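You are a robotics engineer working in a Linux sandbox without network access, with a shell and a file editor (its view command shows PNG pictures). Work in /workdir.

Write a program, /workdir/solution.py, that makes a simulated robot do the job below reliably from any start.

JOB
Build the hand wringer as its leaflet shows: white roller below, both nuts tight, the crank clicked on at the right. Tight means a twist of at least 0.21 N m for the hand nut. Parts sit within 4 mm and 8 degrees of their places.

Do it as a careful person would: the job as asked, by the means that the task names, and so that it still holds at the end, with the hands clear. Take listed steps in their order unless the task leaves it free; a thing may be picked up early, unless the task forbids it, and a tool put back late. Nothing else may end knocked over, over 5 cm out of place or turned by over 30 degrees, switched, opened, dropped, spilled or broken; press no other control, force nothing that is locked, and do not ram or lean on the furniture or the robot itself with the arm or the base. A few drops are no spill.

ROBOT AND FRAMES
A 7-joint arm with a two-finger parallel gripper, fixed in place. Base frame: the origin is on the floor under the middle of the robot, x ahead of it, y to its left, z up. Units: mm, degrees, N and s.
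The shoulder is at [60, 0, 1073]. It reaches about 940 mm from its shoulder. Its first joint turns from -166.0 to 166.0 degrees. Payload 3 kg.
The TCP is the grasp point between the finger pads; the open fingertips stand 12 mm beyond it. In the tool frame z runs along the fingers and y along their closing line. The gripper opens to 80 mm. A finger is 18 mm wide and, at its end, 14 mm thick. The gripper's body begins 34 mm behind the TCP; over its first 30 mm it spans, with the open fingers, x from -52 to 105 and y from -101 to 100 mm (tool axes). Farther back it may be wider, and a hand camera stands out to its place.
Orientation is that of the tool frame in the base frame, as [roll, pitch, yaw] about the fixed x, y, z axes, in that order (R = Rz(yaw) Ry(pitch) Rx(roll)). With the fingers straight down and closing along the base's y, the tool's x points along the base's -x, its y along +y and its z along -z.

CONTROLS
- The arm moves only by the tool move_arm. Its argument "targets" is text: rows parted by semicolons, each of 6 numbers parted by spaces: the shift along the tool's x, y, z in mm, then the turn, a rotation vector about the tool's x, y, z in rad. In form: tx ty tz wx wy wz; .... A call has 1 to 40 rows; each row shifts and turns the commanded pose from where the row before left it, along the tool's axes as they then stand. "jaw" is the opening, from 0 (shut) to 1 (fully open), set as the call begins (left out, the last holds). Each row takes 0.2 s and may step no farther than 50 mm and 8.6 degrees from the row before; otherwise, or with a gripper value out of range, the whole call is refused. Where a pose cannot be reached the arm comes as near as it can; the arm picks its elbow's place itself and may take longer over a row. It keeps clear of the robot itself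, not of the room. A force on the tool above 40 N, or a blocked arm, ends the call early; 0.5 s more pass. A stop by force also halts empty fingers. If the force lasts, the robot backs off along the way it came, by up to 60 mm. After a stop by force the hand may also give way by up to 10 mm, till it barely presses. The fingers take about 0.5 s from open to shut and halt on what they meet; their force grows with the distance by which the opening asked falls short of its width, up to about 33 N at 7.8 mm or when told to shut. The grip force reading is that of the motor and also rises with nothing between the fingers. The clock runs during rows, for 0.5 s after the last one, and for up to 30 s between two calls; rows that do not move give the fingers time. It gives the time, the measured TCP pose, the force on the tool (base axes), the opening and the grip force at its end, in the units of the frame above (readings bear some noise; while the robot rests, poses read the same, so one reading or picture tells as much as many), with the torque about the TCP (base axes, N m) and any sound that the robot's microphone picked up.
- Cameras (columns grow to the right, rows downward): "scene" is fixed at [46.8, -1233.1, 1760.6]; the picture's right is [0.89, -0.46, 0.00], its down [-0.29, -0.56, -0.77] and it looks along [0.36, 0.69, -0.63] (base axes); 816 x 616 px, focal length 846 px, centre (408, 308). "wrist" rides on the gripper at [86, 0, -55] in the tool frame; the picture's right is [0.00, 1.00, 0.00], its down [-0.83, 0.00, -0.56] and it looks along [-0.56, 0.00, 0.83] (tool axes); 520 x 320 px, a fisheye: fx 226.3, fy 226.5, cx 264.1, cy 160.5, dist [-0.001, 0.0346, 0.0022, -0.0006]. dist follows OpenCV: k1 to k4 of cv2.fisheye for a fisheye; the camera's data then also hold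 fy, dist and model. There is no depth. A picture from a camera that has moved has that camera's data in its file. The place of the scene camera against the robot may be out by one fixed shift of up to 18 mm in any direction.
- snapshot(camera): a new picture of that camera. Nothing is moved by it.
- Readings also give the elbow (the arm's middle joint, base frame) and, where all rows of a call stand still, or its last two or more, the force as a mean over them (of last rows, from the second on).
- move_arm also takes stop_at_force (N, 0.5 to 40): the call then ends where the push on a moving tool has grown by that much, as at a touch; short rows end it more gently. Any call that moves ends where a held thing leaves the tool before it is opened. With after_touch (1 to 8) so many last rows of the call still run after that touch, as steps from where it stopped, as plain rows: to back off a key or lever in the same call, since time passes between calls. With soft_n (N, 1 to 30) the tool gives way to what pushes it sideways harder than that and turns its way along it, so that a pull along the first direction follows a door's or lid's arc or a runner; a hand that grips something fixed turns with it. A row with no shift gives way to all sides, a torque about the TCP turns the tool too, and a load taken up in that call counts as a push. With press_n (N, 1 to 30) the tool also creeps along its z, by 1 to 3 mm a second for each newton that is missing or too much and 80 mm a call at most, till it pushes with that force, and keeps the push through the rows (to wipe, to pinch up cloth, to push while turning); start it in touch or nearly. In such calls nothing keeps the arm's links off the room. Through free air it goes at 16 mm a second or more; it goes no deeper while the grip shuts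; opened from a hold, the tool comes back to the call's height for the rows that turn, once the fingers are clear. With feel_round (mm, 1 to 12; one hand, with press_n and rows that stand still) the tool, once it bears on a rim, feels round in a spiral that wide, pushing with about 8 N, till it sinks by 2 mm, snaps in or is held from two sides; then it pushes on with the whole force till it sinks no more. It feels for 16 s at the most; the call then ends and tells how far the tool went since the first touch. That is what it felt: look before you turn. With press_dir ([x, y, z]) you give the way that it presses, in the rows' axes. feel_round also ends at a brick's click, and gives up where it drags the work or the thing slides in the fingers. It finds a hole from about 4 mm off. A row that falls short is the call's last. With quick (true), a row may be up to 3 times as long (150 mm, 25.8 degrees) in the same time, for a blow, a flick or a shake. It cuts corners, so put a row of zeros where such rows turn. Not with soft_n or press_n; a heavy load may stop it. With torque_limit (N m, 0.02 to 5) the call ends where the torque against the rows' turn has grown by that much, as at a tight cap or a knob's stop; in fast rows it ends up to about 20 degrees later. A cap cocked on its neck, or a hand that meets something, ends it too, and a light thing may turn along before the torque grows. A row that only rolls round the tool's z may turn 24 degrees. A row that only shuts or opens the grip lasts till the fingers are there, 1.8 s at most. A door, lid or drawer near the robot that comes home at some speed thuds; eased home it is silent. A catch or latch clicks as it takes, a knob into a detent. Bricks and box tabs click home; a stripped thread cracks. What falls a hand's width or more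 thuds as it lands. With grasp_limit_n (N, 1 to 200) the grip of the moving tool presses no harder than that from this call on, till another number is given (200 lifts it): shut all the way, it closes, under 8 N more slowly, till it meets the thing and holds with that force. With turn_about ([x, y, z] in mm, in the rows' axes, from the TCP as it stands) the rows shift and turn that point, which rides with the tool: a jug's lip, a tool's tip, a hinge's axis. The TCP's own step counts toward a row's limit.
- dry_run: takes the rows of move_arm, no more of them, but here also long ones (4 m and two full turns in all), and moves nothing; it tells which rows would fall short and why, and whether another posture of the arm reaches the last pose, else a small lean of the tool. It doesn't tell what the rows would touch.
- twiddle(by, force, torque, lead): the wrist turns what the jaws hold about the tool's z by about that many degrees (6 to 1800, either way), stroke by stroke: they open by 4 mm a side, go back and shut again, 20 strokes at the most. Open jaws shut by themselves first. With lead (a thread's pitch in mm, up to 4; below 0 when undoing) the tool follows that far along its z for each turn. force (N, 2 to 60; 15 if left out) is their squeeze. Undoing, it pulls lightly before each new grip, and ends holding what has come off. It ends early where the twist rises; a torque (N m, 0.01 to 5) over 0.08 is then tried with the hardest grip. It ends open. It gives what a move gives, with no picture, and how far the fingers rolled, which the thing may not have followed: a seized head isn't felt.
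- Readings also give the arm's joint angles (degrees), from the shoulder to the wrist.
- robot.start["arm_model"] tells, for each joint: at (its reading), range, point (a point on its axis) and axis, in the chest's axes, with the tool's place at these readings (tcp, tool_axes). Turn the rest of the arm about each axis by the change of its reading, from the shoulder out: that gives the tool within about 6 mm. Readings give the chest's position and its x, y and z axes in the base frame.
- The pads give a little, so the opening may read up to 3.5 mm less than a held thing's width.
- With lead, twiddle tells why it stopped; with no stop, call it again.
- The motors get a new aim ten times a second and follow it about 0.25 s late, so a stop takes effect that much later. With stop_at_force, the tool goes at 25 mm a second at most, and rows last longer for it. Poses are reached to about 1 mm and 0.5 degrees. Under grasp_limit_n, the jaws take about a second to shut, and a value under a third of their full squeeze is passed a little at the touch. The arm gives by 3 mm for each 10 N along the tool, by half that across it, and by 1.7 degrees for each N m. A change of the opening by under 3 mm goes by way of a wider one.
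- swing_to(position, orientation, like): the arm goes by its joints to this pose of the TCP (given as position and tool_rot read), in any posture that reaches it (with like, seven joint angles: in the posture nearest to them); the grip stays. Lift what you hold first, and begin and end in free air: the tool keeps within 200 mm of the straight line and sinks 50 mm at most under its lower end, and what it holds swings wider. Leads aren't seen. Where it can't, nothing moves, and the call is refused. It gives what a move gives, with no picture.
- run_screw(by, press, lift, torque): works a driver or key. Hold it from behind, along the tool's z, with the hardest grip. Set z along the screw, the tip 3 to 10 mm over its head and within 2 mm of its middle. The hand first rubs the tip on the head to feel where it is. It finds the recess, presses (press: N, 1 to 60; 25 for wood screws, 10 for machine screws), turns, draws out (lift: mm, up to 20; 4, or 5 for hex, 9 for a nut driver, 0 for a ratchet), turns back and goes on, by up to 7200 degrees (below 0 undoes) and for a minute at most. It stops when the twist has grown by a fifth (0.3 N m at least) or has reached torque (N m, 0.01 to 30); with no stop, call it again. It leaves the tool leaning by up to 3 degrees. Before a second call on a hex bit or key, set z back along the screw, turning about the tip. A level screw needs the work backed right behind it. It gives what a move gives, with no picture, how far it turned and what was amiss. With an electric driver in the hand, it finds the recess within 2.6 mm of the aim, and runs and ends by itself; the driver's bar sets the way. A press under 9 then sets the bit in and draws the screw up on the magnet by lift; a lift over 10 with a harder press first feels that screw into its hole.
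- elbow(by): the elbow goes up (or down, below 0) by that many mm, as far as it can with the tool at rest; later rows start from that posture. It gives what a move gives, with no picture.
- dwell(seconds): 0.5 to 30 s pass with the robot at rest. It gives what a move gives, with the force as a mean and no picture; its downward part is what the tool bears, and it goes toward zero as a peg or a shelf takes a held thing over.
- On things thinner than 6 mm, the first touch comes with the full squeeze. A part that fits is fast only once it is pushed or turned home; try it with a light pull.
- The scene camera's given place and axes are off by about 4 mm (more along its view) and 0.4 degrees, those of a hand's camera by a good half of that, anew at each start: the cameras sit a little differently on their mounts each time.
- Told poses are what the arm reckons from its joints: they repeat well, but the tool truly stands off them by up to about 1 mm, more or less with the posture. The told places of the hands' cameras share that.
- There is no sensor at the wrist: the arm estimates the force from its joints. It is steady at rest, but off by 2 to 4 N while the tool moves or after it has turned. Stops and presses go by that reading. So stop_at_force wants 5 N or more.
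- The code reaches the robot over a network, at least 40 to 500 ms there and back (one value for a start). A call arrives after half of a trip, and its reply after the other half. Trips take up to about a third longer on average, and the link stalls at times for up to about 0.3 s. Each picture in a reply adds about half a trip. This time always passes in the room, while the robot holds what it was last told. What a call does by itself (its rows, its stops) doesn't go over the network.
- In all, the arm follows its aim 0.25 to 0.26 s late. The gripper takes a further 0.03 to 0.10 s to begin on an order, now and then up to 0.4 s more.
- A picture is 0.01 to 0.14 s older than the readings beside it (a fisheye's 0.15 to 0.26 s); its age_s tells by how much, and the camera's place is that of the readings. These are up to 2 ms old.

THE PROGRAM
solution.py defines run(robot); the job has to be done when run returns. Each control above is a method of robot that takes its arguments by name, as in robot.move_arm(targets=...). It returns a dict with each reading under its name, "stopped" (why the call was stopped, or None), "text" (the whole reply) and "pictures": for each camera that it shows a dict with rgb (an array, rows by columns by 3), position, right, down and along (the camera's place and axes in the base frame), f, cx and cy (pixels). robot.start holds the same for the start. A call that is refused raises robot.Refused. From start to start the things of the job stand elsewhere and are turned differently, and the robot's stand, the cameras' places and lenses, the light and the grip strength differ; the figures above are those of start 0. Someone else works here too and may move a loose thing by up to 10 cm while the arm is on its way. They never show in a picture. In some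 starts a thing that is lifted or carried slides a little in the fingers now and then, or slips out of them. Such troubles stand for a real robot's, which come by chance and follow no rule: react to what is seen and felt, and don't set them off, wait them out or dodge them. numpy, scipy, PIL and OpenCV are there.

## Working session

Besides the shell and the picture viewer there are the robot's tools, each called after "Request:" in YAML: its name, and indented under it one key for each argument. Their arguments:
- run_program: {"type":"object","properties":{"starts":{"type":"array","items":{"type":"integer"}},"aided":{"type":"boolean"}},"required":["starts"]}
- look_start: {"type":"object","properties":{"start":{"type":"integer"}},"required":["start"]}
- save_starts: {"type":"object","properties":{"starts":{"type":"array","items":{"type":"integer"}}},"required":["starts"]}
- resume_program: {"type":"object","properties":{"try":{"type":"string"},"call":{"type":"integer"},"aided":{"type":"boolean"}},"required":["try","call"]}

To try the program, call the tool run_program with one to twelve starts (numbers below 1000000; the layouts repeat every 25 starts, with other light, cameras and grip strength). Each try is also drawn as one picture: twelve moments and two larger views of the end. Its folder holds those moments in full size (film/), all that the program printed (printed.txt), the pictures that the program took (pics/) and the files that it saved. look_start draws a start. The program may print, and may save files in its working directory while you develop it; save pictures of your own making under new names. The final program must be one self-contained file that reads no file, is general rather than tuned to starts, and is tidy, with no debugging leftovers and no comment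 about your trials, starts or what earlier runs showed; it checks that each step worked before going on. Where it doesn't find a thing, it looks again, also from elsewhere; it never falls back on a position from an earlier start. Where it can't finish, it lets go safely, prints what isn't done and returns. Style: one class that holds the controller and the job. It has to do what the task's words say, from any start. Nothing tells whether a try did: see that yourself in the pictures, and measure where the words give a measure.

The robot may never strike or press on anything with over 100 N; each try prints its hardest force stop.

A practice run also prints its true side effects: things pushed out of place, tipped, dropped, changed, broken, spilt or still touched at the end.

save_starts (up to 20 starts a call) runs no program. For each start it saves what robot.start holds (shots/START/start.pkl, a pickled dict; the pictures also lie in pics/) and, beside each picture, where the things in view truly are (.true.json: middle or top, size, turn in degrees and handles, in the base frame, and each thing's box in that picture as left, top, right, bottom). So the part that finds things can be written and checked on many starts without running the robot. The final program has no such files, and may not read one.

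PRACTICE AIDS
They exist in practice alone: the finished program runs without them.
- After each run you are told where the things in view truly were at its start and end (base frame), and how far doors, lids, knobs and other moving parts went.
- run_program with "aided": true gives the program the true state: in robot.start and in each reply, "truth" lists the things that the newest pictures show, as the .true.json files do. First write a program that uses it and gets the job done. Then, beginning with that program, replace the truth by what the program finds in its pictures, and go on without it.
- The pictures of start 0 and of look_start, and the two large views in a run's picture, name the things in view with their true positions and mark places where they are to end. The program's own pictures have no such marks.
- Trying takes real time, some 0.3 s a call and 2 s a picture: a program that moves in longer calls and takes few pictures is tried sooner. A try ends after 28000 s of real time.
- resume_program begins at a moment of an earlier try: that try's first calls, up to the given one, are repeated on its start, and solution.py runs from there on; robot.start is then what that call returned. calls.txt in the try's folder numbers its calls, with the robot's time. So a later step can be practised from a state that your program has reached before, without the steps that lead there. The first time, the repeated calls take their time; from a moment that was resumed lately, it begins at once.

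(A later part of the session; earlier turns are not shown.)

```bash
cd /workdir && cat src/e_motion.py src/f_find.py
```

```text
from d_search import *  # BUILD


HOVER = 45.0


class Trouble(Exception):
    """A step did not go as planned."""


class Lost(Trouble):
    """The held part has fallen."""


class Upset(Trouble):
    """The frame may have been moved."""


class Wringer:
    """The controller and the job."""

    def __init__(self, robot):
        self.robot = robot
        self.arm = read_arm(robot.start)
        self.clicked = False
        self.note(robot.start)
        self.aim = self.tool
        self.told_mount = inv(self.tool) @ camera_pose(robot.start["pictures"]["wrist"])
        self.mount = self.told_mount.copy()
        self.frame = self.board = self.card = self.wood = self.held = None
        self.loose, self.built, self.hints, self.mirages, self.failed_grips = [], {}, {}, [], []

    # ------------------------------------------------------------ moving

    def note(self, reply):
        self.reply = reply
        self.tool = pose(reply["position"], Rotation.from_euler("xyz", reply["tool_rot"], degrees=True).as_matrix())
        self.joints, self.force = np.array(reply["joint angles"]), np.array(reply["contact_force"])
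        self.width = reply["width"]
        self.clicked = self.clicked or any(sound in str(reply.get("heard")) for sound in ("snap", "click"))
        return reply["stopped"]

    def move(self, *targets, speed=150.0, rest=0, opening=None, **options):
        """Straight lines through the poses, then rows of rest. Gives the reason for a stop, if any."""
        rows, here = [], self.aim
        for target in targets:
            distance, degrees = gap(here, target)
            count = int(max(distance / (0.2 * speed), degrees / 7.5)) + 1
            path = [between(here, target, k / count) for k in range(count + 1)]
            rows += [untwist(inv(a) @ b) for a, b in zip(path, path[1:])]
            here = target
        rows += [np.zeros(6)] * rest
        if opening is not None:
            options["jaw"] = float(np.clip(opening / 80, 0, 1))
        for first in range(0, len(rows), 40):
            text = "; ".join(" ".join(f"{value:.5f}" for value in row) for row in rows[first:first + 40])
            if self.note(self.robot.move_arm(targets=text, **options)):
                break
        self.settle(here)
        return self.reply["stopped"]

    def settle(self, aim):
        """Keeps track of the commanded pose, and notices when the held part is gone."""
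        distance, degrees = gap(aim, self.tool)
        self.aim = aim if distance < 1.3 and degrees < 0.7 and not self.reply["stopped"] else self.tool
        if self.held and self.width < self.held.width - 5:
            sort, self.held = self.held.kind, None
            self.hint(sort, self.tool[:3, 3])
            raise Lost(f"the {sort.name} slipped out of the fingers")

    def in_tool(self, direction):
        return (direction @ self.tool[:3, :3]).round(3).tolist()

    def parts(self, without=None):
        return [part for part in self.loose + list(self.built.values()) if part is not without]

    def card_crates(self):
        return moved(self.frame, [BEHIND]) if self.card is None else moved(self.card, CARD.crates)

    def obstacles(self, without=None, floor=True):
        column = moved(pose(self.arm.points[1]), [crate(-100, 100, -100, 100, -400, 100)])
        return np.concatenate([column, moved(self.board, BOARD.crates[0 if floor else 2:]), moved(self.frame, FRAME.crates),
                               self.card_crates()] + [moved(part.pose, part.kind.crates) for part in self.parts(without)])

    def clearance(self, tools, opening, load=None, without=None, joints=None, floor=True):
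        """Room round the hand at each tool pose. load is what it holds, as crates in the tool frame."""
        own = hand_crates(opening) if load is None else np.concatenate([hand_crates(opening), load])
        movers = moved(np.reshape(tools, (-1, 4, 4)), own)
        if joints is not None:
            movers = np.concatenate([movers, forearm_crates(*forward(self.arm, joints)[1:])], 1)
        fixed = self.obstacles(without, floor)
        return np.concatenate([separation(movers[k:k + 100], fixed) for k in range(0, len(movers), 100)])

    def load(self):
        return moved(self.held.in_hand, self.held.kind.crates) if self.held else None

    def way_out(self, tool, joints):
        """The nearest pose, straight up or straight back from this one, with room to swing; and its posture."""
        best = (-np.inf, tool, joints)
        for way in (EZ, -tool[:3, 2]):
            tools = np.array([pose(length * way) @ tool for length in range(0, 280, 10)])
            path, miss = solve(self.arm, tools, joints, 25)
            room = self.clearance(tools, self.width, self.load(), joints=path)
            room[(miss > 1) | (leeway(self.arm, path) < 1)] = -1
            k = np.argmax(np.minimum(room, 18))
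            if k == 0 and room[0] >= 18:
                return tool, joints
            worth = min(room[1:k + 1].min(initial=room[k]), 4) + 0.1 * min(room[k], 18) - 0.01 * k
            if worth > best[0]:
                best = worth, tools[k], path[k]
        return best[1:]

    def route(self, goal):
        """Postures that lead to the goal posture, no higher than it takes to pass clear of everything."""
        ends = np.array([self.joints, goal])
        tools = forward(self.arm, ends)[0]
        best = None
        for height in self.board[2, 3] + np.array([-100, 90, 130, 180, 230, 270, 310, 350, 400]):
            raised = tools.copy()
            raised[:, 2, 3] = np.maximum(tools[:, 2, 3], height)
            middle = solve(self.arm, raised, ends, 25, spare=4)[0]
            stops = [ends[0], *middle[tools[:, 2, 3] < height - 5], ends[1]]
            path = np.concatenate([np.linspace(a, b, int(np.abs((b - a) * [1, 1, 1, 1, .4, .4, .3]).max() / 1.5) + 3)
                                   for a, b in zip(stops, stops[1:])])
            along = forward(self.arm, path)[0]
            room = self.clearance(along, self.width, self.load(), joints=path)
            away = np.linalg.norm(along[:, None, :3, 3] - tools[:, :3, 3], axis=2)
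            spare = (room - np.minimum(25, (room[[0, -1]] - 3 + 0.06 * away).min(1))).min()
            if best is None or spare > best[0] + 0.5:
                best = spare, stops[1:], room.min() - min(room[0], room[-1], 10)
            if spare >= 0:
                return stops[1:]
        if best[2] < -1:
            raise Trouble("there is no clear way for the arm")
        return best[1]

    def travel(self, target, goal=None):
        """Goes to a pose: straight out of and into tight places, and by the joints through the free air between."""
        if goal is None:
            (goal,), (room,) = postures(self.arm, target)
            if room < 0:
                raise Trouble("a pose is out of reach")
        out = self.way_out(self.aim, self.joints)[0]
        if gap(out, self.aim)[0] > 1 and self.move(out, speed=120):
            raise Upset(f"the arm met something ({self.reply['stopped']})")
        gate, goal = self.way_out(target, goal)
        stops = self.route(goal)
        for stop in stops:
            start = self.joints
            legs = int(np.abs((stop - start) * [1, 1, 1, 1, .5, .5, .2]).max() / 50) + 1
            for k in range(1, legs + 1):
                joints = start + (stop - start) * k / legs
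                self.swing(gate if stop is stops[-1] and k == legs else forward(self.arm, joints)[0][0], joints)
        if gap(gate, target)[0] > 1 and self.move(target, speed=100):
            raise Upset(f"the arm met something ({self.reply['stopped']})")

    def swing(self, target, joints):
        angles = Rotation.from_matrix(target[:3, :3]).as_euler("xyz", degrees=True)
        before = self.joints  # DEV
        try:
            stopped = self.note(self.robot.swing_to(position=target[:3, 3].tolist(), orientation=angles.tolist(),
                                                    like=joints.tolist()))
            self.settle(target)
        except self.robot.Refused:
            if np.abs(joints - self.joints).max() > 15:
                halfway = (joints + self.joints) / 2
                self.swing(forward(self.arm, halfway)[0][0], halfway)
                return self.swing(target, joints)
            stopped = self.move(target)
        if np.abs(self.joints - joints).max() > 8: LOG("   POSTURE from", before, "wanted", joints, "got", self.joints)  # DEV
        if stopped or gap(self.tool, target)[0] > 12:
            raise Upset(f"the arm did not get there ({stopped})")

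    # ------------------------------------------------------------ looking

    def look(self):
        """A picture of the hand camera, once the arm has come to rest."""
        time.sleep(0.35)
        picture = self.robot.snapshot(camera="wrist")["pictures"]["wrist"]
        self.tool = camera_pose(picture) @ inv(self.told_mount)
        view = make_view(picture, self.tool @ self.mount, self.tool, self.width)
        view.index = KEEP(picture, view)  # DEV
        if self.wood is not None:
            view.wood[1:] = self.wood[1:]
            balance(view, self.board).wood[1:] = self.wood[1:]
        return view

    def look_at(self, point, distance, facing=None, unlike=None, lean=0.0):
        """Takes a picture of a point from that far. facing is the wanted heading of the view, unlike one to avoid;
        lean tips the camera toward looking straight down."""
        outward = unit((point - self.arm.points[1]) * [1, 1, 0])
        spot = apply(self.mount, distance * unit([0, -0.1, 1]))
        tools, cost = [], []
        for yaw, tilt, pitch in itertools.product(range(0, 360, 15), (0, -12, 12, 24, 36), {lean, lean / 2, 0.0}):
            T = turn(np.cross(outward, EZ), tilt) @ turn(EZ, yaw) @ aimed(-EZ, -EX) @ turn(EY, pitch)
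            tools.append(pose(point - apply(T, spot)) @ T)
            off = lambda other: abs((yaw - other + 180) % 360 - 180)
            cost.append(abs(tilt) + abs(pitch - lean) + (0 if facing is None else off(facing))
                        + (0 if unlike is None else 2 * max(0, 80 - off(unlike))))
        tools, cost = np.array(tools), np.array(cost)
        for body, T in self.screens(point)[:-1 if self.held else None]:
            here = apply(inv(T), point)
            if not inside(body, here + 3 * np.r_[np.eye(3), -np.eye(3)]).any():
                cost += 150 * blocked(body, here, (inv(T) @ tools @ self.mount)[:, :3, 3], 1)
        joints, room = postures(self.arm, tools)
        good = np.flatnonzero(room > 4)
        if len(good):
            good = good[self.clearance(tools[good], self.width, self.load(), joints=joints[good]) > 18]
        if not len(good):
            if distance > 500:
                raise Trouble("a place cannot be looked at")
            return self.look_at(point, distance + 50, facing, unlike, lean)
        cost += 0.08 * np.abs(joints - self.joints).max(1) + np.maximum(0, 20 - room)
        best = good[cost[good].argmin()]
        self.travel(tools[best], joints[best])
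        return self.look()

    def screens(self, near, without=None):
        """The solids that may hide something at this point."""
        things = [(FRAME.body, self.frame)] + [
            (part.kind.body, part.pose) for part in self.parts(without)
            if np.linalg.norm(part.pose[:3, 3] - near) < 70 + part.kind.size[0] / 2]
        return things + ([(self.held.kind.body, self.tool @ self.held.in_hand)] if self.held else [])

    def find_workplace(self):
        """Finds the frame, first roughly, then by its edges, which also tells how the hand camera sits."""
        scene = self.robot.start["pictures"]["scene"]
        views = [make_view(scene, camera_pose(scene))]
        home, shoulder = self.tool, pose(self.arm.points[1])
        for sweep in (0, 40, -40, 80, -80, None):
            frame, match = find_frame(views[-1:])
            if match > 0.55:
                self.place_frame(shift(z=30) @ frame)
                views.append(self.look_at(self.frame[:3, 3], 430, heading(self.frame[:3, 1]), lean=20))
                frame, match = find_frame(views[-1:])
                if match > 0.7:
                    break
            if sweep is None:
                raise Trouble("the frame is nowhere to be seen")
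            target = shoulder @ turn(EZ, sweep - heading(home[:3, 3] - shoulder[:3, 3])) @ inv(shoulder) @ shift(z=100) @ home
            self.swing(target @ turn(EY, 30), postures(self.arm, target @ turn(EY, 30))[0][0])
            views.append(self.look())
        self.place_frame(frame)
        self.place_frame(fit(FRAME.body, self.frame, views[-1:], (10, 10, 10, 0.01, 0.01, 5), (8, 6, 4, 3, 2)))
        LOG("rough frame", frame, match, self.frame)  # DEV
        ahead, views = heading(self.frame[:3, 1]), views[-1:]
        for s, side, lean in ((-1, 75, 0), (-1, -75, 0), (1, -75, 24), (1, 75, 0)):
            views.append(self.look_at(apply(self.frame, (s * POST_X, 0, 150)), 175, ahead + side, lean=lean))
        readings = [calibrate(rough, self.told_mount, views) for rough in (self.frame, find_frame(views)[0])]
        LOG("calibrations", np.array([reading[0] for reading in readings]))  # DEV
        match, frame, self.mount = max(readings, key=lambda reading: reading[0])
        if match < 0.62:
            raise Trouble("the frame does not look as it should")
        self.place_frame(frame)
        for view in views:
            view.eye = view.tool @ self.mount
        self.wood = balance(views[0], self.board).wood
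        LOG("frame", self.frame, "mount", inv(self.told_mount) @ self.mount, sharpness(FRAME, self.frame, views), self.wood)  # DEV
        self.card = find_card(self.frame, [balance(view, self.board) for view in views])
        LOG("card", None if self.card is None else inv(self.frame) @ self.card)  # DEV
        return views[0]

    def place_frame(self, frame):
        away = np.dot(frame[:3, 1], frame[:3, 3] - self.arm.points[1]) > 0
        self.frame = frame if away else frame @ turn(EZ, 180)
        self.board = self.frame @ BOARD_AT

    def missing(self, sort):
        known = self.parts() + ([self.held] if self.held else [])
        return sum(step.kind is sort for step in LEAFLET) - sum(part.kind is sort for part in known)

    def is_loose(self, part):
        return any(part is other for other in self.loose)

    def collect(self, sort, views, near=None):
        """Adds the parts of a sort that the views show and that are not known yet. Gives the doubtful places."""
        def free(point):
            taken = np.concatenate([moved(part.pose, part.kind.crates) for part in self.parts()] + [self.card_crates()])
            return separation(moved(pose(point), [[crate(-1, 1, -1, 1, -1, 1)]]), taken)[0] > 0

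        found, wanted = [], self.missing(sort)
        for place, yaw in likely_places(sort, self.board, views, 6 if sort.long else 20, near) if wanted else ():
            point = apply(self.board, np.r_[place, ground(place) + 8])
            if free(point):
                found.append(recognise(sort, self.board, views, place, yaw, self.screens(point)))
                if not sort.long and sum(part.score > 0.3 for part in found) > wanted:
                    break
        LOG("collect", sort.name, wanted, np.array([part.score for part in found]))  # DEV
        for part in sorted(found, key=lambda part: -part.score):
            if self.missing(sort) and part.score > 0.2 and free(apply(part.pose, sort.spot)):
                doubts = sum(name == sort.name and np.linalg.norm(point - part.pose[:3, 3]) < 15 for name, point in self.mirages)
                if part.score > 0.2 + 0.04 * doubts:
                    self.loose.append(part)
                    SEEN("found", part, best_views(views, part.pose[:3, 3], (), 2))  # DEV
        return [apply(part.pose, sort.spot) for part in found[:8] if part.score > 0.1 and free(apply(part.pose, sort.spot))]

    def survey(self, views=(), twist_by=0):
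        """Looks the whole board over for the loose parts, and then closely at what may be a missing one."""
        views = list(views)
        for x, y, side in ((330, 5, 30), (400, -15, -40), (0, -85, 0), (-300, -95, 40), (-400, -35, -30), (-340, 115, 0)):
            views.append(self.look_at(apply(self.board, (x, y, 10)), 270, heading(self.board[:3, 1]) + side + twist_by, lean=24))
        self.board = fit(BOARD.body, self.board, views, (2, 2, 0.01, 0.01, 0.01, 0.5))
        self.loose = []
        doubtful = [(sort, self.collect(sort, views)) for sort in KINDS]
        for sort, points in doubtful:
            for point in points[:self.missing(sort) + 1]:
                if self.missing(sort):
                    self.look_round(sort, point, 170)

    def refit(self, part, views):
        """A new reading of a lying part, starting from where it was."""
        spread = (4, 4, 2, 4, 4, 8) if part.tipped else (4, 4, 0.7, 0.3, 0.3, 8)
        screens = self.screens(part.pose[:3, 3], part)
        T = fit(part.kind.body, part.pose, views, spread, (5, 3, 2, 1.5), screens)
        return Record(kind=part.kind, pose=T, tipped=part.tipped, score=rating(part.kind, T, views, screens))

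    def read_anew(self, part, views):
        """Takes the better of two readings: the old pose refitted, or a fresh search of the place.
        Tells whether the last view bears it out."""
        on_board, screens = inv(self.board) @ part.pose, self.screens(part.pose[:3, 3], part)
        kept = self.refit(part, views)
        fresh = recognise(part.kind, self.board, views, apply(on_board, part.kind.spot)[:2],
                          heading(on_board[:3, 0]) if part.kind.long else None, screens)
        SEEN("kept", kept, views)  # DEV
        if fresh.score > 1.1 * kept.score:
            fresh.pose = min((fresh.pose @ same for same in part.kind.alike), key=lambda T: gap(T, part.pose)[1])
            SEEN("fresh", fresh, views)  # DEV
            kept = fresh
        vars(part).update(vars(kept))
        LOG("   last view", rating(part.kind, part.pose, views[-1:], screens), "truth off", OFF(part.kind, part.pose, self.frame))  # DEV
        return part.score > 0.15 and rating(part.kind, part.pose, views[-1:], screens) > 0.12

    def review(self, view, point, but=None):
        """Checks the loose parts round a point against a new view, and looks for those that are no longer there."""
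        for part in list(self.loose):
            core = apply(part.pose, part.kind.core)
            shown = in_sight(view, core, self.screens(part.pose[:3, 3], part)).mean()
            if part is but or np.linalg.norm(core - point, axis=1).min() > 120 or shown < (0.4 if part.kind.long else 0.8):
                continue
            now = self.refit(part, [view])
            if now.score < 0.14:
                SEEN("gone", now, [view])  # DEV
                self.forget(part)
                self.collect(part.kind, [view], (part.pose[:3, 3], 160))
                self.mirages.append((part.kind.name, part.pose[:3, 3]))
            elif gap(now.pose, part.pose)[0] > 4:
                SEEN("shifted", now, [view])  # DEV
                part.pose = now.pose

    def forget(self, part):
        self.loose = [other for other in self.loose if other is not part]
        self.hints[part.kind.name] = [(part.pose[:3, 3], 250)]

    def hint(self, sort, point, distance=250):
        """Notes where to look first for a part of this sort."""
        self.hints.setdefault(sort.name, []).append((point, distance))

    def follow_hint(self, sort):
        while self.missing(sort) and self.hints.get(sort.name):
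            point, distance = self.hints[sort.name].pop()
            for doubtful in self.look_round(sort, point, distance)[:2]:
                if self.missing(sort) and distance > 200:
                    self.look_round(sort, doubtful, 170)

    def look_round(self, sort, point, distance):
        """Looks for a part round a point, from a second side too if need be. Gives the doubtful places."""
        point, wanted = np.r_[point[:2], self.board[2, 3]], self.missing(sort)
        if self.width < 78:
            self.move(rest=1, opening=80)
        views = [self.look_at(point, distance + 50 * sort.long, lean=18)]
        self.collect(sort, views, (point, 40))
        if self.missing(sort) < wanted:
            return []
        views.append(self.look_at(point, distance + 50 * sort.long, unlike=heading(-views[0].tool[:3, 0]), lean=12))
        return self.collect(sort, views, (point, distance))

    def lying(self, sort):
        """The loose parts of a sort. If none is known, looks where one should be and then everywhere."""
        for other in KINDS:
            self.follow_hint(other)
        for twist_by in (-60, 60, None):
            parts = [part for part in self.loose if part.kind is sort]
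            if parts:
                return parts
            if twist_by is None:
                raise Trouble(f"no {sort.name} is to be found")
            self.survey(twist_by=twist_by)
```

```bash
cd /workdir && cat src/g_grip.py
```

```text
    # ------------------------------------------------------------ choosing a grip

    def strain(self, tools, before, opening, without):
        """The cost of going straight from the poses `before` to the tool poses; infinite where it cannot be done."""
        cost = np.full(len(tools), np.inf)
        floor = separation(moved(tools, hand_crates(opening)), moved(self.board, BOARD.crates[:2]))
        i = np.flatnonzero((floor > 0.4) & np.isfinite(slant(tools)))
        if len(i):
            joints, spare = postures(self.arm, tools[i])
            i, joints, spare = i[spare > 3], joints[spare > 3], spare[spare > 3]
        if len(i):
            earlier, miss = solve(self.arm, before[i], joints)
            spare = np.minimum(spare, np.where(miss < 0.5, leeway(self.arm, earlier), 0))
            room = np.min([self.clearance(T, opening, without=without, joints=q, floor=False)
                           for T, q in ((tools[i], joints), ((tools[i] + before[i]) / 2, None), (before[i], earlier))], 0)
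            cost[i] = np.where((spare > 3) & (room > 0.8), 5 * np.maximum(0, 7 - room) + 1.5 * np.maximum(0, 15 - spare)
                               + np.maximum(0, 15 - joints[:, 5]).clip(0, 30), np.inf)
        return cost

    def handiness(self, part, places, holds):
        """Roughly what the best of these grips would cost if the part lay at each of the places."""
        tools = (shift(z=4) @ np.array(places)[:, None] @ [grip.tool for grip in holds]).reshape(-1, 4, 4)
        cost = slant(tools) + self.strain(tools, tools @ shift(z=-HOVER), min(80, holds[0].width + 18), part)
        return (cost.reshape(len(places), -1) + [grip.cost for grip in holds]).min(1)

    def ways_to_grip(self, part, fitting):
        """Grips on a lying part, raised till the fingers clear the ground. Those that only move it may be askew."""
        skews = [(UPRIGHT, 0)]
        if not fitting:
            skews += [(turn(EX, a), 2.5 * abs(a)) for a in (-8, 8, -16, 16)]
            skews += [(turn(EZ, a), 1.5 * abs(a)) for a in (-10, 10, -20, 20) if part.kind in (BLOCK, PAD)]
        options = []
        for grip in part.kind.grips:
            square = part.pose @ grip.tool
            if square[2, 2] < -0.45 and abs(square[2, 1]) < 0.62 and (grip.fitting or not fitting):
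                options += [Record(tool=square @ skew, skew=skew, width=grip.width, opening=min(80, grip.width + play),
                                   cost=grip.cost + extra + 12 * (play < 10)) for skew, extra in skews for play in (18, 8)]
        tips = np.array(list(itertools.product((-9, 9), (-14, -0.01, 0.01, 14), (12,))))
        pad, crates, usable = np.mgrid[-6:7:4, 0:1, -4:11:1.5].reshape(3, -1).T, part.kind.crates, []
        for option in options:
            sweep = np.concatenate([tips + np.sign(tips) * (0, width / 2, 0) for width in (option.width, option.opening)])
            sweep = apply(inv(self.board) @ option.tool, sweep)
            lift = max(0.0, (ground(sweep) + 1.3 - sweep[:, 2]).max())
            option.tool = option.tool @ pose(lift * option.tool[2, :3] * (1, 0, 1) / (1 - option.tool[2, 1] ** 2))
            within = inv(part.pose) @ option.tool
            touches = apply(within, pad + np.outer(SIDES, EY)[:, None] * (option.width / 2 - 2.5))
            local = np.einsum("sncj,cjk->snck", touches[:, :, None] - crates[:, :, 3], crates[:, :, :3])
            bearing = (np.abs(local) < crates[:, :, 4]).all(3).any(2).mean(1).min()
            if lift < 9 and bearing > 0.22:
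                option.hold = within @ option.skew.T
                option.cost += lift + 100 * max(0, 0.5 - bearing) + slant(option.tool)
                option.cost += 40 * sum(max(gap(option.tool, failed)) < 15 for failed in self.failed_grips)
                usable.append(option)
        return sorted(usable, key=lambda option: option.cost)

    def choose_grip(self, part, options, ends, back):
        """The best grip that both takes the part where it lies and leaves it at one of the ends (pose, cost).
        back: the shift from an end to where the last straight stretch begins."""
        extra = np.array([cost for _, cost in ends for _ in part.kind.alike])
        ends = np.array([end @ same for end, _ in ends for same in part.kind.alike])
        best, known = Record(cost=np.inf), {}
        for first in range(0, len(options) if len(ends) else 0, 50):
            batch = [option for option in options[first:first + 50] if option.cost + extra.min() < best.cost - 10]
            fresh = [option for option in batch if not hasattr(option, "strain")]
            for opening in {option.opening for option in fresh}:
                some = [option for option in fresh if option.opening == opening]
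                tools = np.array([option.tool for option in some])
                for option, strain in zip(some, self.strain(tools, tools @ shift(z=-HOVER), opening, part)):
                    option.strain = strain
            for option in sorted(batch, key=lambda option: option.cost + option.strain):
                tools = ends @ option.hold
                costs = option.cost + option.strain + extra + slant(tools)
                tried = [e for e in np.argsort(costs) if costs[e] < best.cost - 5]
                keys = {e: (option.width, *np.round(tools[e, :3] * (50, 50, 50, 1) + 0.01).ravel()) for e in tried}
                new = dict(itertools.islice({key: tools[e] for e, key in keys.items() if key not in known}.items(), 150))
                if new:
                    poses = np.array(list(new.values()))
                    known.update(zip(new, self.strain(poses, pose(back) @ poses, option.width + 10, part)))
                for e, key in keys.items():
                    if costs[e] + known.get(key, np.inf) < best.cost:
                        best = Record(**{**vars(option), "cost": costs[e] + known[key], "end": ends[e], "direct": False})
        return best if best.cost < np.inf else None

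    def next_step(self, sort):
        return next(step for step in LEAFLET if step.kind is sort and step.name not in self.built)

    def seats(self, step):
        """The poses at which the step's part may be let go, each with a cost, and the way back from them."""
        seat, rolls = self.frame @ step.seat, range(-70, 71, 10) if step.kind is CRANK else (0,)
        return ([(seat @ shift(z=step.slack) @ turn(EZ, roll), 0.3 * abs(roll) + 20 * bool(roll)) for roll in rolls],
                seat[:3, 2] * (step.entry - step.slack + 12))

    def fitting_grips(self, part):
        """The few best grips for building a part in, wherever it comes from."""
        holds = [grip for grip in part.kind.grips if grip.fitting and grip.tool[2, 2] < -0.6][:60]
        ends, back = self.seats(self.next_step(part.kind))
        ends = np.array([end @ same for end, _ in ends for same in part.kind.alike[::1 + len(part.kind.alike) // 7]])
        tools = (ends[:, None] @ [grip.tool for grip in holds]).reshape(-1, 4, 4)
        cost = (slant(tools) + self.strain(tools, pose(back) @ tools, holds[0].width + 10, part)).reshape(len(ends), -1)
        holds = [Record(tool=grip.tool, width=grip.width, cost=grip.cost + best) for grip, best in zip(holds, cost.min(0))]
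        return sorted(holds, key=lambda grip: grip.cost)[:4]

    def plan_direct(self, part):
        plan = self.choose_grip(part, self.ways_to_grip(part, True), *self.seats(self.next_step(part.kind)))
        if plan:
            plan.direct = True
        return plan

    def plan_aside(self, part, options=None):
        """Takes a part to a free place on the board from where it is easy to build in, or at least to a better lie."""
        sort, options, fixed = part.kind, options or self.ways_to_grip(part, False), self.obstacles(part, floor=False)
        spots = np.array([self.board @ shift(*spot) for spot in np.mgrid[-400:401:40, -80:121:40].reshape(2, -1).T])
        poles = moved(spots, [crate(-1, 1, -1, 1, 0, 150)])
        room = separation(poles, fixed, 80) + 0.5 * separation(poles, moved(self.frame, FRAME.crates), 150)
        reach = np.linalg.norm((spots[:, :3, 3] - self.arm.points[1])[:, :2], axis=1)
        way = np.linalg.norm(spots[:, :3, 3] - part.pose[:3, 3], axis=1)
        spots = spots[np.argsort(0.3 * np.maximum(0, np.abs(reach - 560) - 80) + 0.07 * way - room)]
        leans = [(UPRIGHT, 0)]
        if abs(part.pose[2, 2]) < 0.6 or part.pose[2, 2] < 0 and sort is not BUFFER:
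            leans += [(turn(axis, a), abs(a)) for axis in (EX, EY) for a in (-20, -10, 10, 20)]
        standing = lambda spot, T: spot @ shift(z=-apply(T, sort.body.corners)[:, 2].min()) @ T
        holds = self.fitting_grips(part)
        for rest, some in itertools.product(sort.rests, (spots[:2], spots[2:8], spots[8:40:4])):
            places = [spot @ turn(EZ, yaw) for spot in some for yaw in range(0, 360, 30)]
            lying = np.array([standing(place, rest) for place in places])
            space = separation(moved(lying, sort.crates), fixed)
            costs = np.where(space > 12, 30 - space, np.inf)
            costs += self.handiness(part, lying, holds) if rest is UPRIGHT else 100
            plan = self.choose_grip(part, options, [(standing(place, lean @ rest), cost + extra) for lean, extra in leans
                                                    for place, cost in zip(places, costs) if cost < np.inf], 40 * EZ)
            if plan or all(getattr(option, "strain", 0) == np.inf for option in options):
                return plan
        return None

    def plan(self, part, detour):
        """How to take a part: straight to its seat, or to a handy place first, which counts `detour` more."""
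        direct = self.plan_direct(part) if detour else None
        aside = None if direct and direct.cost < detour + 10 else self.plan_aside(part)
        return direct if direct and (not aside or direct.cost < aside.cost + detour) else aside

    def plan_drag(self, part):
        """A shift after which the part can be gripped, and a tool pose that presses on the part for it."""
        sort, on_board = part.kind, inv(self.board) @ part.pose
        up = np.abs(on_board[2, :3]).argmax()
        tilt = np.cross(on_board[:3, up] * np.sign(on_board[2, up]), EZ)
        flat = pose(on_board[:3, 3], Rotation.from_rotvec(tilt).as_matrix() @ on_board[:3, :3])
        shifts = [turn(EZ, a)[:3, 0] * length for a in range(0, 360, 20) for length in (25, 45, 70, 100, 140)]
        ends = []
        for way in shifts:
            points = apply(pose(way) @ flat, sort.sketch.points)
            ends.append(self.board @ shift(z=ground(points).max() - points[:, 2].min()) @ pose(way) @ flat)
        fixed = self.obstacles(part, floor=False)
        if apply(on_board, sort.sketch.points)[:, 2].min() < -6 and np.linalg.norm(tilt) < 0.025:
            fixed = np.concatenate([fixed, moved(self.board, BOARD.crates[1:2])])
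        shifts, ends = np.array(shifts) @ self.board[:3, :3].T, np.array(ends)
        room = np.array([separation(moved([pose(share * way) @ part.pose for way in shifts], sort.crates), fixed)
                         for share in np.linspace(0, 1, 6)])
        holds = sorted((grip for grip in sort.grips if (flat @ grip.tool)[2, 2] < -0.99), key=lambda grip: grip.cost)[:6]
        reach = np.linalg.norm((ends[:, :3, 3] - self.arm.points[1])[:, :2], axis=1)
        cost = 0.15 * np.linalg.norm(shifts, axis=1) + 0.5 * np.maximum(0, reach - 730) + 0.5 * (30 - room[-1])
        cost += np.minimum(self.handiness(part, ends, holds), 150) if holds else 0
        cost[(room.min(0) < min(room[0, 0] - 0.5, 8)) | (apply(inv(self.board), ends[:, :3, 3])[:, 1] < -150)] = np.inf

        tools, effort = [], []
        for x in (0, -40, 40, -75, 75) if sort.long else (0,):
            plumb = apply(part.pose, sort.spot + x * EX) + np.outer(np.arange(60, -30, -0.5), EZ)
            top = plumb[inside(sort.body, apply(inv(part.pose), plumb + 7 * part.pose[:3, 1])).argmax()]
            for yaw, pitch in itertools.product(range(0, 360, 20), (0, -15, 15, -30, 30, -45, 45)):
                T = turn(EZ, yaw) @ aimed(-EZ, EX) @ turn(EY, pitch)
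                tools.append(pose(top - apply(T, (8 * np.sign(-pitch), 0, 12))) @ T)
                effort.append(0.2 * abs(x))
        tools = np.array(tools)
        pressing = lambda way: self.strain(pose(way + 4 * EZ) @ tools, pose(way + 40 * EZ) @ tools, 0, part)
        effort += slant(tools) + pressing(0 * EZ)
        for k in np.argsort(cost)[:5]:
            total = cost[k] + effort + pressing(shifts[k] / 2) + pressing(shifts[k])
            if total.min() < np.inf:
                return shifts[k], tools[total.argmin()]
        raise Trouble(f"the {sort.name} cannot be got at where it lies")

    # ------------------------------------------------------------ handling

    def drag(self, part):
        """Presses the shut fingers on a part that cannot be gripped where it lies, and slides it along."""
        way, tool = self.plan_drag(part)
        LOG("drag", part.kind.name, way @ self.frame[:3, :3], inv(self.frame) @ tool)  # DEV
        self.move(rest=1, opening=0)
        self.travel(shift(z=35) @ tool)
        self.move(shift(z=-5) @ tool, stop_at_force=6, speed=25)
        self.forget(part)
        self.hint(part.kind, part.pose[:3, 3] + way)
        self.move(pose(way) @ self.aim, speed=25, press_n=10, press_dir=self.in_tool(-EZ))
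        self.move(shift(z=40) @ self.aim)
        self.move(rest=1, opening=80)

    def close_in(self, part, detour):
        """Brings the open hand over a part, seen closely from two sides. Gives the plan for it, or None to begin anew."""
        middle, plan = apply(part.pose, part.kind.middle), self.plan(part, detour)
        distance = 150 + 0.3 * part.kind.size[0]
        change = lambda: gap(plan.tool, part.pose @ plan.hold @ plan.skew)
        if self.width < 78:
            self.move(rest=1, opening=80)
        views = [self.look_at(middle, distance, unlike=plan and heading(-plan.tool[:3, 0]), lean=12)]
        self.review(views[0], middle)
        for _ in range(4):
            if not self.is_loose(part):
                break
            if not plan or change()[0] > 3 or change()[1] > 5:
                plan = self.plan(part, detour)
            if plan and (plan.cost < 110 or not part.kind.long or part.kind.rolls):
                self.move(rest=1, opening=plan.opening)
                self.travel(plan.tool @ shift(z=-HOVER))
                views.append(self.look())
            elif len(views) > 1:
                return self.drag(part)
            else:
                plan = None
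                views.append(self.look_at(middle, distance, unlike=heading(-views[0].tool[:3, 0]), lean=12))
            self.review(views[-1], middle, part if self.read_anew(part, views) else None)
            LOG("plan", *((plan.cost, "grip", plan.hold, "skew", untwist(plan.skew)[3:] * 57.3, "open", plan.opening, "direct", plan.direct, "change", *change()) if plan else (None,)))  # DEV
            if plan and self.is_loose(part) and change()[0] < 4 and change()[1] < 6:
                if self.clearance(part.pose @ plan.hold @ plan.skew, plan.opening, without=part, floor=False)[0] > 0:
                    return plan
                plan = None
        return None

    def pick_up(self, part, plan):
        target = part.pose @ plan.hold @ plan.skew
        self.failed_grips.append(target)
        if self.move(target, stop_at_force=10, speed=50) and gap(self.tool, target)[0] > 3:
            self.move(self.tool @ shift(z=-HOVER))
            raise Trouble(f"the fingers met something on their way to the {part.kind.name}")
        self.move(rest=3, opening=0)
        self.forget(part)
        if not -4.5 < self.width - plan.width < (1.5 if plan.skew is UPRIGHT else 8):
            self.move(rest=2, opening=plan.opening)
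            self.move(self.aim @ shift(z=-HOVER))
            raise Trouble(f"the fingers did not close square on the {part.kind.name}")
        x, _, z, _, pitch, _ = untwist(plan.skew @ inv(self.tool) @ target @ plan.skew.T)
        as_it_lay = inv(self.tool) @ part.pose
        self.held = Record(kind=part.kind, width=self.width, origin=part.pose,
                           in_hand=twist([x, 0, z, 0, pitch, 0]) @ inv(plan.hold))
        self.move(shift(z=35) @ self.aim @ shift(z=-10), speed=100)
        self.failed_grips.pop()
        self.check_hold(self.look(), [] if plan.skew is UPRIGHT else [as_it_lay, between(as_it_lay, self.held.in_hand, 0.5)])

    def check_hold(self, view, others=()):
        """Reads from a view how the held part sits between the fingers: it may have slid or tipped there."""
        held, sort = self.held, self.held.kind
        T = self.tool @ held.in_hand
        along = T[:3, 0] if sort.long else self.tool[:3, 0]
        pivot = aimed(np.cross(along, self.tool[:3, 1]), along, apply(self.tool, 5 * EZ))
        slides = np.mgrid[(slice(0, 1) if sort.long else slice(-9, 10, 1.5), slice(0, 1), slice(-6, 13, 1.5))]
        slides, guesses = slides.reshape(3, -1).T @ pivot[:3, :3].T, []
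        for pitch in range(-35, 36, 5):
            tipped = pivot @ turn(EY, pitch) @ inv(pivot) @ T
            scores = likeness(sort, tipped, [view], slides, rough=True)
            guesses.append((scores.max(), pose(slides[scores.argmax()]) @ tipped))
        guesses = [guess for _, guess in sorted(guesses, key=lambda guess: -guess[0])[:3]]
        readings = [fit(sort.body, guess, [view], (2, 0.2, 1.5, 0.3, 3, 0.3), (5, 3, 2, 1.5), about=pivot)
                    for guess in [T, *guesses, *(self.tool @ other for other in others)]]
        scores = np.array([rating(sort, reading, [view]) for reading in readings])
        best = scores.argmax() if scores.max() > 1.15 * scores[0] + 0.02 else 0
        held.score = scores[best]  # DEV
        SEEN("held", held, [view], readings[best])  # DEV
        LOG("   slide", inv(self.tool) @ readings[best] @ inv(held.in_hand), scores, "truth off", OFF(sort, readings[best], self.tool))  # DEV
        held.in_hand = inv(self.tool) @ readings[best]

    def let_go(self, away=None):
        """Opens the fingers and draws the hand back. Gives the pose at which the part was left."""
        held, self.held = self.held, None
        left = self.tool @ held.in_hand
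        self.move(rest=3, opening=held.width + 10)
        self.move(self.aim @ shift(z=-HOVER) if away is None else pose(away) @ self.aim, speed=120)
        return left

    def present_hold(self):
        return [Record(hold=inv(self.held.in_hand), width=self.held.width, cost=0.0, strain=0.0)]

    def set_down(self, place):
        """Puts the held part down at the place or, where its hold does not allow that, at another."""
        sort, part = self.held.kind, Record(kind=self.held.kind, pose=place)
        tool = shift(z=3) @ place @ inv(self.held.in_hand)
        if self.strain(tool[None], shift(z=40) @ tool[None], self.held.width + 6, None)[0] == np.inf:
            plan = self.plan_aside(part, self.present_hold())
            hanging = aimed(-EZ, self.tool[:3, 0]) @ self.held.in_hand
            place = plan.end if plan else pose(apply(place, sort.middle) - apply(hanging, sort.middle)) @ hanging
            LOG("other place", plan and plan.cost, inv(self.frame) @ place)  # DEV
        self.travel(shift(z=40) @ place @ inv(self.held.in_hand))
        view = self.look()
        self.check_hold(view)
        self.review(view, place[:3, 3])
        tool = place @ inv(self.held.in_hand)
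        self.move(shift(z=30) @ tool)
        self.move(shift(z=-0.5) @ tool, stop_at_force=7, speed=20)
        self.hint(sort, self.let_go()[:3, 3], 170)

    def fetch(self, step):
        """Ends with a part for the step in the hand, held so that it can be built in."""
        seat, detour = apply(self.frame, step.seat[:3, 3]), 45
        for _ in range(12):
            part = min(self.lying(step.kind), key=lambda other: np.linalg.norm(other.pose[:3, 3] - seat) / 2
                       + np.linalg.norm(other.pose[:3, 3] - self.tool[:3, 3]) - 400 * abs(other.pose[2, 2]))
            plan = self.close_in(part, detour)
            if plan:
                self.pick_up(part, plan)
                if plan.direct:
                    return
                self.set_down(plan.end)
                detour += 100
        raise Trouble(f"the {step.kind.name} could not be picked up the right way")

    def make_room(self, step):
        """Moves away the parts that would be hard to get at once this step's part is in."""
        future = Record(kind=step.kind, pose=self.frame @ step.seat)
        for part in list(self.loose):
            near = (np.abs(apply(inv(self.frame), part.pose[:3, 3])[:2]) < (270, 130)).all()
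            if not near or part.kind.long or not self.is_loose(part):
                continue
            now = self.plan_aside(part)
            self.loose.append(future)
            later = self.plan_aside(part)
            self.loose.pop()
            LOG("room", part.kind.name, now and now.cost, later and later.cost)  # DEV
            if now and (not later or later.cost > now.cost + 30):
                plan = self.close_in(part, None)
                if plan:
                    self.pick_up(part, plan)
                    self.set_down(plan.end)
                self.follow_hint(part.kind)
```

```bash
cd /workdir && cat src/h_build.py; cat dev/harness.py; cat build.py lh
```

```text
    # ------------------------------------------------------------ building

    def over(self, step, seat, height):
        """The tool pose that has the held part this far above its seat."""
        return self.frame @ pose(height * step.seat[:3, 2]) @ seat @ inv(self.held.in_hand)

    def offset(self, step, seat):
        """Where the gripped spot of the held part is, in the axes of its seat."""
        spot = inv(self.held.in_hand)[:3, 3]
        offset = (apply(inv(self.frame), self.tool[:3, 3]) - apply(seat, spot)) @ step.seat[:3, :3]
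        LOG("offset", offset)  # DEV
        return offset

    def check_frame(self, views, frame=None):
        """Follows the frame, which stands loose on the board. False if the views show that it is not there."""
        frame = self.frame if frame is None else frame
        screens = [(part.kind.body, frame @ inv(self.frame) @ part.pose) for part in self.built.values()]
        screens += [(self.held.kind.body, self.tool @ self.held.in_hand)] if self.held else []
        shown = sum(outline(FRAME.body, frame, view, screens).lengths.sum() for view in views)
        if shown < 300:
            return True
        frame = fit(FRAME.body, frame, views, (1.5, 1.5, 0.3, 0.02, 0.02, 0.2), (4, 3, 2, 1.5), screens, frame)
        SEEN("frame", Record(kind=FRAME, pose=frame, score=f"{rating(FRAME, frame, views, screens):.2f} L{shown:.0f}"), views)  # DEV
        if shown > 1000 and 0 < rating(FRAME, frame, views, screens) < 0.2:
            return False
        for part in self.built.values():
            part.pose = frame @ inv(self.frame) @ part.pose
        self.frame = frame
        return True

    def find_frame_again(self):
        view = self.look_at(apply(self.frame, 60 * EZ), 400, heading(self.frame[:3, 1]))
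        places = itertools.product(range(-120, 121, 30), range(-120, 121, 30), range(-28, 29, 4))
        frame = scan(FRAME, [self.frame @ shift(x, y) @ turn(EZ, yaw) for x, y, yaw in places], [view], (10, 10, 0.3, 0.02, 0.02, 3))
        if not self.check_frame([view], frame) and not self.check_frame([view]):
            raise Trouble("the frame is nowhere to be seen")
        for s in SIDES:
            self.check_frame([view, self.look_at(apply(self.frame, (s * POST_X, 0, 150)), 200, heading(self.frame[:3, 1]) + s * 60)])

    def line_up(self, step):
        """Brings the held part before its place. Gives its seat, turned to suit the hold."""
        for _ in range(3):
            before = self.held.in_hand
            plan = self.choose_grip(self.held, self.present_hold(), *self.seats(step))
            if not plan:
                break
            seat = pose(-step.slack * step.seat[:3, 2]) @ inv(self.frame) @ plan.end
            self.travel(self.over(step, seat, step.entry + 12))
            view = self.look()
            self.check_hold(view)
            if not self.check_frame([view]):
                raise Upset("the frame is not where it was")
            if gap(before, self.held.in_hand)[1] < 5:
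                self.move(self.over(step, seat, step.entry + 10), self.over(step, seat, step.entry + 4), speed=50)
                MARK("lined")  # DEV
                return seat
        raise Trouble(f"the {step.name} sits badly in the fingers")

    def feel(self, step, radius, force):
        self.move(rest=10, press_n=force, feel_round=radius, press_dir=self.in_tool(-(self.frame @ step.seat)[:3, 2]))

    def lower_in(self, step):
        """Lowers the held part into its place, feeling for it where it catches, and lets go once it is deep enough."""
        deep_enough = lambda: self.offset(step, seat)[2] < step.slack + 2.5
        for radius in (3, 6):
            seat = self.line_up(step)
            self.move(self.over(step, seat, step.slack - 1), stop_at_force=7, speed=15)
            for _ in range(2):
                if not deep_enough():
                    self.feel(step, radius, 8)
            if deep_enough():
                return self.let_go(away=EZ * (step.entry - step.slack + 30))
            self.move(shift(z=step.entry + 12 - self.offset(step, seat)[2]) @ self.aim, speed=50)
        raise Trouble(f"the {step.name} does not go in")

    def click_on(self, step):
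        """Pushes the crank onto the shaft, tries it with a light pull and leaves the roller in the middle of its play."""
        for radius, force in ((3, 12), (5, 14), (5, 17)):
            seat, self.clicked = self.line_up(step), False
            self.move(self.over(step, seat, -3), stop_at_force=6, speed=10)
            for _ in range(2):
                if not self.clicked:
                    self.feel(step, radius, force)
            pushed, outward = self.tool, self.frame[:3, 0]
            if self.offset(step, seat)[2] < 4 or self.clicked:
                holds = self.move(pose(11 * outward) @ self.aim, stop_at_force=7, speed=8)
                if holds and self.offset(step, seat)[2] < 6:
                    self.move(between(pushed, self.tool, 0.5), speed=8)
                    return self.let_go()
            self.move(pose((step.entry + 12 - self.offset(step, seat)[2]) * outward) @ self.aim, stop_at_force=12, speed=20)
        raise Trouble("the crank does not click on")

    def inspect(self, step, views):
        """Where the views show the step's part on or above its seat."""
        sort, seat = step.kind, self.frame @ step.seat
        screens = self.screens(seat[:3, 3], self.built.get(step.name))
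        if sort.long:
            shifts = np.mgrid[-12:13:2, -4:5:2, 0:step.entry:2].reshape(3, -1).T
        else:
            shifts = np.outer(np.arange(-3, 3), EZ)
        shifts, guesses = shifts @ seat[:3, :3].T, []
        rolls = range(0, 360, 6) if sort is CRANK else range(0, 60, 6) if sort is NUT else (0,)
        for roll, height in itertools.product(rolls, (0,) if sort.long else np.arange(2, step.entry, 6)):
            T = seat @ shift(z=height) @ turn(EZ, roll)
            scores = likeness(sort, T, views, shifts, screens, rough=True)
            guesses.append((scores.max(), pose(shifts[scores.argmax()]) @ T))
        guesses = [seat] + [guess for _, guess in sorted(guesses, key=lambda guess: -guess[0])[:3]]
        readings = [fit(sort.body, T, views, (1.5, 1.5, 1.5, 1, 1, 4), (3, 2, 1.5), screens, T) for T in guesses]
        scores = np.array([rating(sort, T, views, screens) for T in readings])
        best = scores.argmax() if scores.max() > 1.15 * scores[0] else 0
        part = Record(kind=sort, pose=readings[best], score=scores[best], tipped=True, offset=(inv(seat) @ readings[best])[:3, 3])
        SEEN("built", part, views)  # DEV
        return part

    def confirm(self, step):
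        """Looks at the part just put in, and counts it as built if it sits in its place."""
        middle = apply(self.frame @ step.seat, step.kind.spot)
        facing = heading(self.frame[:3, 1] if step.kind.long else self.frame[:3, 3] - middle)
        self.move(rest=1, opening=80)
        views = []
        for turned in (None, 0, 60):
            views.append(self.look() if turned is None else self.look_at(middle, 170, facing + turned))
            if not self.check_frame(views) and turned:
                self.find_frame_again()
                views = [self.look_at(apply(self.frame @ step.seat, step.kind.spot), 170, facing)]
            part = self.inspect(step, views)
            TRUTH(step.kind.name.split()[-1])  # DEV
            seated = (np.abs(part.offset) < (3, 3, step.slack + 3 if step.kind is NUT else 3)).all()
            if seated and part.score > (0.22 if turned is None else 0.16):
                self.built[step.name] = part
                return
        if part.score > 0.15 and step.kind.long:
            self.loose.append(part)
        self.hint(step.kind, middle)
        raise Trouble(f"the {step.name} is not seen in its place")

    def put_in(self, step):
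        if step.kind.long and step.kind is not PAN:
            self.make_room(step)
        self.fetch(step)
        try:
            (self.click_on if step.kind is CRANK else self.lower_in)(step)
        except Lost:
            if np.linalg.norm((inv(self.frame @ step.seat) @ self.tool)[:2, 3]) > 30:
                raise
        self.confirm(step)

    def twists(self, count, degrees, enough=np.inf):
        """Rolls the hand clockwise in steps and gives the torque against it after each."""
        torques = []
        while len(torques) < count and max(torques, default=0) < enough:
            self.move(self.aim @ turn(EZ, degrees))
            torques.append(self.reply["ft_torque"][2])
        LOG("   torques", np.array(torques))  # DEV
        return np.array(torques)

    def take_nut(self, nut, roll=0.0):
        """Puts the open fingers round a nut on its stud, with the wrist this far from the middle of its range."""
        tools = np.array([aimed(-EZ, turn(EZ, yaw)[:3, 0], nut.pose[:3, 3] + 15 * EZ) for yaw in range(0, 360, 10)])
        joints, spare = postures(self.arm, tools)
        tool = tools[np.where(spare > 0, np.abs(joints[:, 6] - (self.arm.low + self.arm.high)[6] / 2 - roll), 999).argmin()]
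        self.move(rest=1, opening=46)
        self.travel(shift(z=30) @ tool)
        if self.move(tool, stop_at_force=10, speed=25) and gap(self.tool, tool)[0] > 3:
            raise Trouble("the fingers met something on their way to the nut")

    def tighten(self, step):
        """Runs a nut down till it is seen on the beam, then turns it on till the twist is well over the one asked."""
        felt = [0.0]
        for _ in range(6):
            self.take_nut(self.built[step.name])
            turns = np.clip(self.built[step.name].offset[2] / THREAD + 0.5, 1, 3)
            stopped = self.note(self.robot.twiddle(by=round(360 * turns), lead=THREAD, torque=TIGHT))
            self.settle(self.tool)
            self.move(shift(z=25) @ self.aim, opening=60)
            view = self.look()
            self.check_frame([view])
            nut = self.inspect(step, [view])
            TRUTH("nut")  # DEV
            if nut.score > 0.12:
                self.built[step.name] = nut
            if self.built[step.name].offset[2] > (3 if stopped else 1):
                continue
            self.take_nut(self.built[step.name], -40)
            start = self.aim
            for _ in range(4):
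                idle = self.twists(6, 4).mean()
                self.move(rest=3, opening=0)
                felt.append(np.sort(self.twists(12, 5, idle + 2.8 * TIGHT) - idle)[-2:].mean())
                LOG("twist", felt[-1], idle)  # DEV
                self.move(rest=2, opening=46)
                if felt[-1] > 2.1 * TIGHT or min(felt[-2:]) > 1.5 * TIGHT:
                    self.move(shift(z=40) @ self.aim)
                    return
                self.move(start)
        raise Trouble(f"the {step.name} does not get tight")

    # ------------------------------------------------------------ the job

    def insist(self, action, *arguments, tries=6):
        """Does something, and tries again with empty hands when it goes wrong."""
        upset = False
        for attempt in range(tries):
            try:
                if upset and self.wood is not None:
                    self.move(shift(z=60) @ self.aim, speed=50)
                    self.find_frame_again()
                if self.held:
                    self.set_down(self.held.origin)
                return action(*arguments)
            except (Trouble, self.robot.Refused) as trouble:
                upset = isinstance(trouble, Upset)
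                LOG("TROUBLE", trouble)  # DEV
                if attempt == tries - 1:
                    raise Trouble(str(trouble)) from trouble
                print(f"Trying again: {trouble}.")

    def get_bearings(self):
        if getattr(self, "resumed", False): return  # DEV
        self.survey([self.find_workplace()])

    def stand_back(self):
        self.move(self.way_out(self.aim, self.joints)[0], speed=100)
        self.move(shift(z=40) @ self.aim, opening=80)

    def work(self):
        to_do = list(LEAFLET)
        to_do = [step for step in to_do if step.name not in self.built]  # DEV
        try:
            self.insist(self.get_bearings, tries=3)
            while to_do:
                MARK(to_do[0].name)  # DEV
                self.insist(self.put_in, to_do[0])
                if to_do[0].kind is NUT:
                    self.insist(self.tighten, to_do[0], tries=2)
                to_do.pop(0)
            print("The wringer is built.")
        except Trouble as trouble:
            print(f"Stopped: {trouble}. Not done: {', '.join(step.name for step in to_do)}.")
        MARK("end")  # DEV
        if self.frame is not None:
            with contextlib.suppress(Trouble):
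                self.insist(self.stand_back, tries=3)


def run(robot):
    Wringer(robot).work()
import pickle, os, io, json, traceback
np.set_printoptions(suppress=True, linewidth=220, precision=2)
_D = Record(log=None, pics=[], seen=[], calls=0, w=None, truth=None, t0=time.process_time())
_KINDS = {k.name: k for k in (FRAME, PAN, BLOCK, PAD, BUFFER, BEAM, NUT, CRANK, WHITE_ROLLER, BLUE_ROLLER, BOARD)}
def _f(a):
    if isinstance(a, np.ndarray) and a.shape == (4, 4): a = np.r_[a[:3, 3], Rotation.from_matrix(a[:3, :3]).as_euler('xyz', degrees=True)]
    if isinstance(a, np.ndarray): return '[' + ' '.join('%.2f' % x if abs(x) < 10 else '%.1f' % x for x in a.ravel()) + ']'
    if isinstance(a, (float, np.floating)): return '%.2f' % a
    return str(a)
def LOG(*a):
    _D.log.write(' '.join(_f(x) for x in a) + '\n'); _D.log.flush()
def KEEP(picture, view):
    _D.pics.append(dict(pic=picture, tool=view.tool, width=view.width, call=_D.calls)); return len(_D.pics) - 1
def SEEN(what, part, views, T=None):
    T = part.pose if T is None else T
    _D.seen.append((what, part.kind.name, T, [getattr(v, 'index', -1) for v in views]))
    LOG(' #%d' % (len(_D.seen) - 1), what, part.kind.name, inv(_D.w.frame) @ T, 'score', getattr(part, 'score', 0), 'pics', _D.seen[-1][3])
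def TRUTH(*names):
    for t in _D.truth or ():
        p = apply(inv(_D.w.frame), t['centre'])
        if any(n in t['name'] for n in names) and abs(p[0]) < 220 and abs(p[1]) < 70: LOG('  truth', t['name'], p, t['tilt'], t['yaw'], t['foot_top_z'])
def OFF(sort, T, axes):
    name = {'white roller': 'drive roller', 'blue roller': 'top roller'}.get(sort.name, sort.name); m = apply(T, sort.middle)
    c = [np.array(t['centre']) - m for t in _D.truth or () if t['name'] == name]
    return min(c, key=np.linalg.norm) @ axes[:3, :3] if c else None
class _Robot:
    def __init__(s, r): s.r, s.start, s.Refused = r, r.start, r.Refused
    def __getattr__(s, n):
        def call(**k):
            try: r = getattr(s.r, n)(**k)
            except s.Refused as e:
                LOG('   c%d' % _D.calls, n, 'REFUSED', e); raise
            _D.calls += 1
            if n == 'snapshot': _D.truth = r.get('truth')
            if 'position' in r:
                F = _D.w.frame if _D.w is not None and _D.w.frame is not None else np.eye(4)
                extra = {a: b for a, b in r.items() if a not in ('position', 'tool_rot', 'contact_force', 'ft_torque', 'width', 'grip_force', 'joint angles', 'elbow', 'chest position', 'chest axes', 'time_s', 'text', 'truth', 'pictures', "joints allow a turn about the tool's z of") and b}
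                known = tuple(r) + ('Moved', 'Done')
                text = ' / '.join(l for l in r['text'].splitlines() if l.strip() and not l.startswith(known))
                LOG('   c%d' % _D.calls, 't%.0f' % r['time_s'], n[:5], ' '.join('%s=%s' % (a, _f(b)) for a, b in k.items() if a not in ('targets', 'position', 'orientation', 'like')), apply(inv(F), r['position']), 'F', np.array(r['contact_force']) @ F[:3, :3], 'w', r['width'], *(('g', r['grip_force']) if k.get('jaw') == 0 else ()), extra or '', text)
            return r
        return call
class _P(pickle.Pickler):
    def persistent_id(s, o): return o.name if isinstance(o, Record) and hasattr(o, 'sketch') else None
class _U(pickle.Unpickler):
    def persistent_load(s, n): return _KINDS[n]
def MARK(name):
    LOG('== MARK', name, 'call', _D.calls, 'cpu %.0f' % (time.process_time() - _D.t0))
    with open('state_%d.pkl' % _D.calls, 'wb') as f: _P(f).dump({k: v for k, v in vars(_D.w).items() if k not in ('robot', 'reply')})
def run(robot):
    _D.log = open('log.txt', 'w'); robot = _Robot(robot)
    try:
        if robot.start.get('time_s', 1) > 0:
            path = open('/workdir/resume.txt').read().strip()
            w = _D.w = Wringer.__new__(Wringer); w.card = None; w.hints = {}; w.mirages = []; w.failed_grips = []; vars(w).update(_U(open(path, 'rb')).load()); w.robot = robot; w.resumed = True; w.clicked = False
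            _D.calls = int(path.split('_')[-1][:-4]); w.reply = dict(stopped=None, text='')
        else: w = _D.w = Wringer(robot)
        (globals().get('EXPERIMENT') or Wringer.work)(w)
    except Exception:
        LOG(traceback.format_exc()); print('CRASH', traceback.format_exc()[-300:])
    finally:
        pickle.dump(dict(pics=_D.pics, seen=_D.seen, mount=_D.w.mount, frame=_D.w.frame, board=_D.w.board, wood=_D.w.wood), open('seen.pkl', 'wb'))
import sys,glob,re
order=['a_geom','c_arm','b_parts','d_vision','d_search','e_motion']+[f[4:-3] for f in sorted(glob.glob('src/[f-z]_*.py'))]
t=''.join(''.join(l for l in open(f'src/{n}.py') if '# BUILD' not in l) for n in order)
if len(sys.argv)==1: t=''.join(l for l in t.splitlines(True) if '# DEV' not in l)
for f in sys.argv[1:]: t+='\n\n'+open(f).read()
t=re.sub(r'\n{4,}','\n\n\n',t)
open('solution.py','w').write(t); compile(t,'solution.py','exec')
#!/bin/bash
sed -e "s/; the commanded pose[^'\"]*//; s/'s line, as far along as the tool got//; s/{'mean force': \[[^]]*\]}//; s/, 'stopped in row.*//; s/.'stops so far.*//; s/the force on the tool changed by as much as was asked/touch/" $(ls /workdir/runs/$1/log.txt 2>/dev/null || ls /workdir/runs/$1*/log.txt) | grep -v '^    [a-z ~^(]\|^  File' | grep -vE 'swing .* w [0-9.]+ *$' | grep -E "${2:-.}" | cut -c1-${3:-420}
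```

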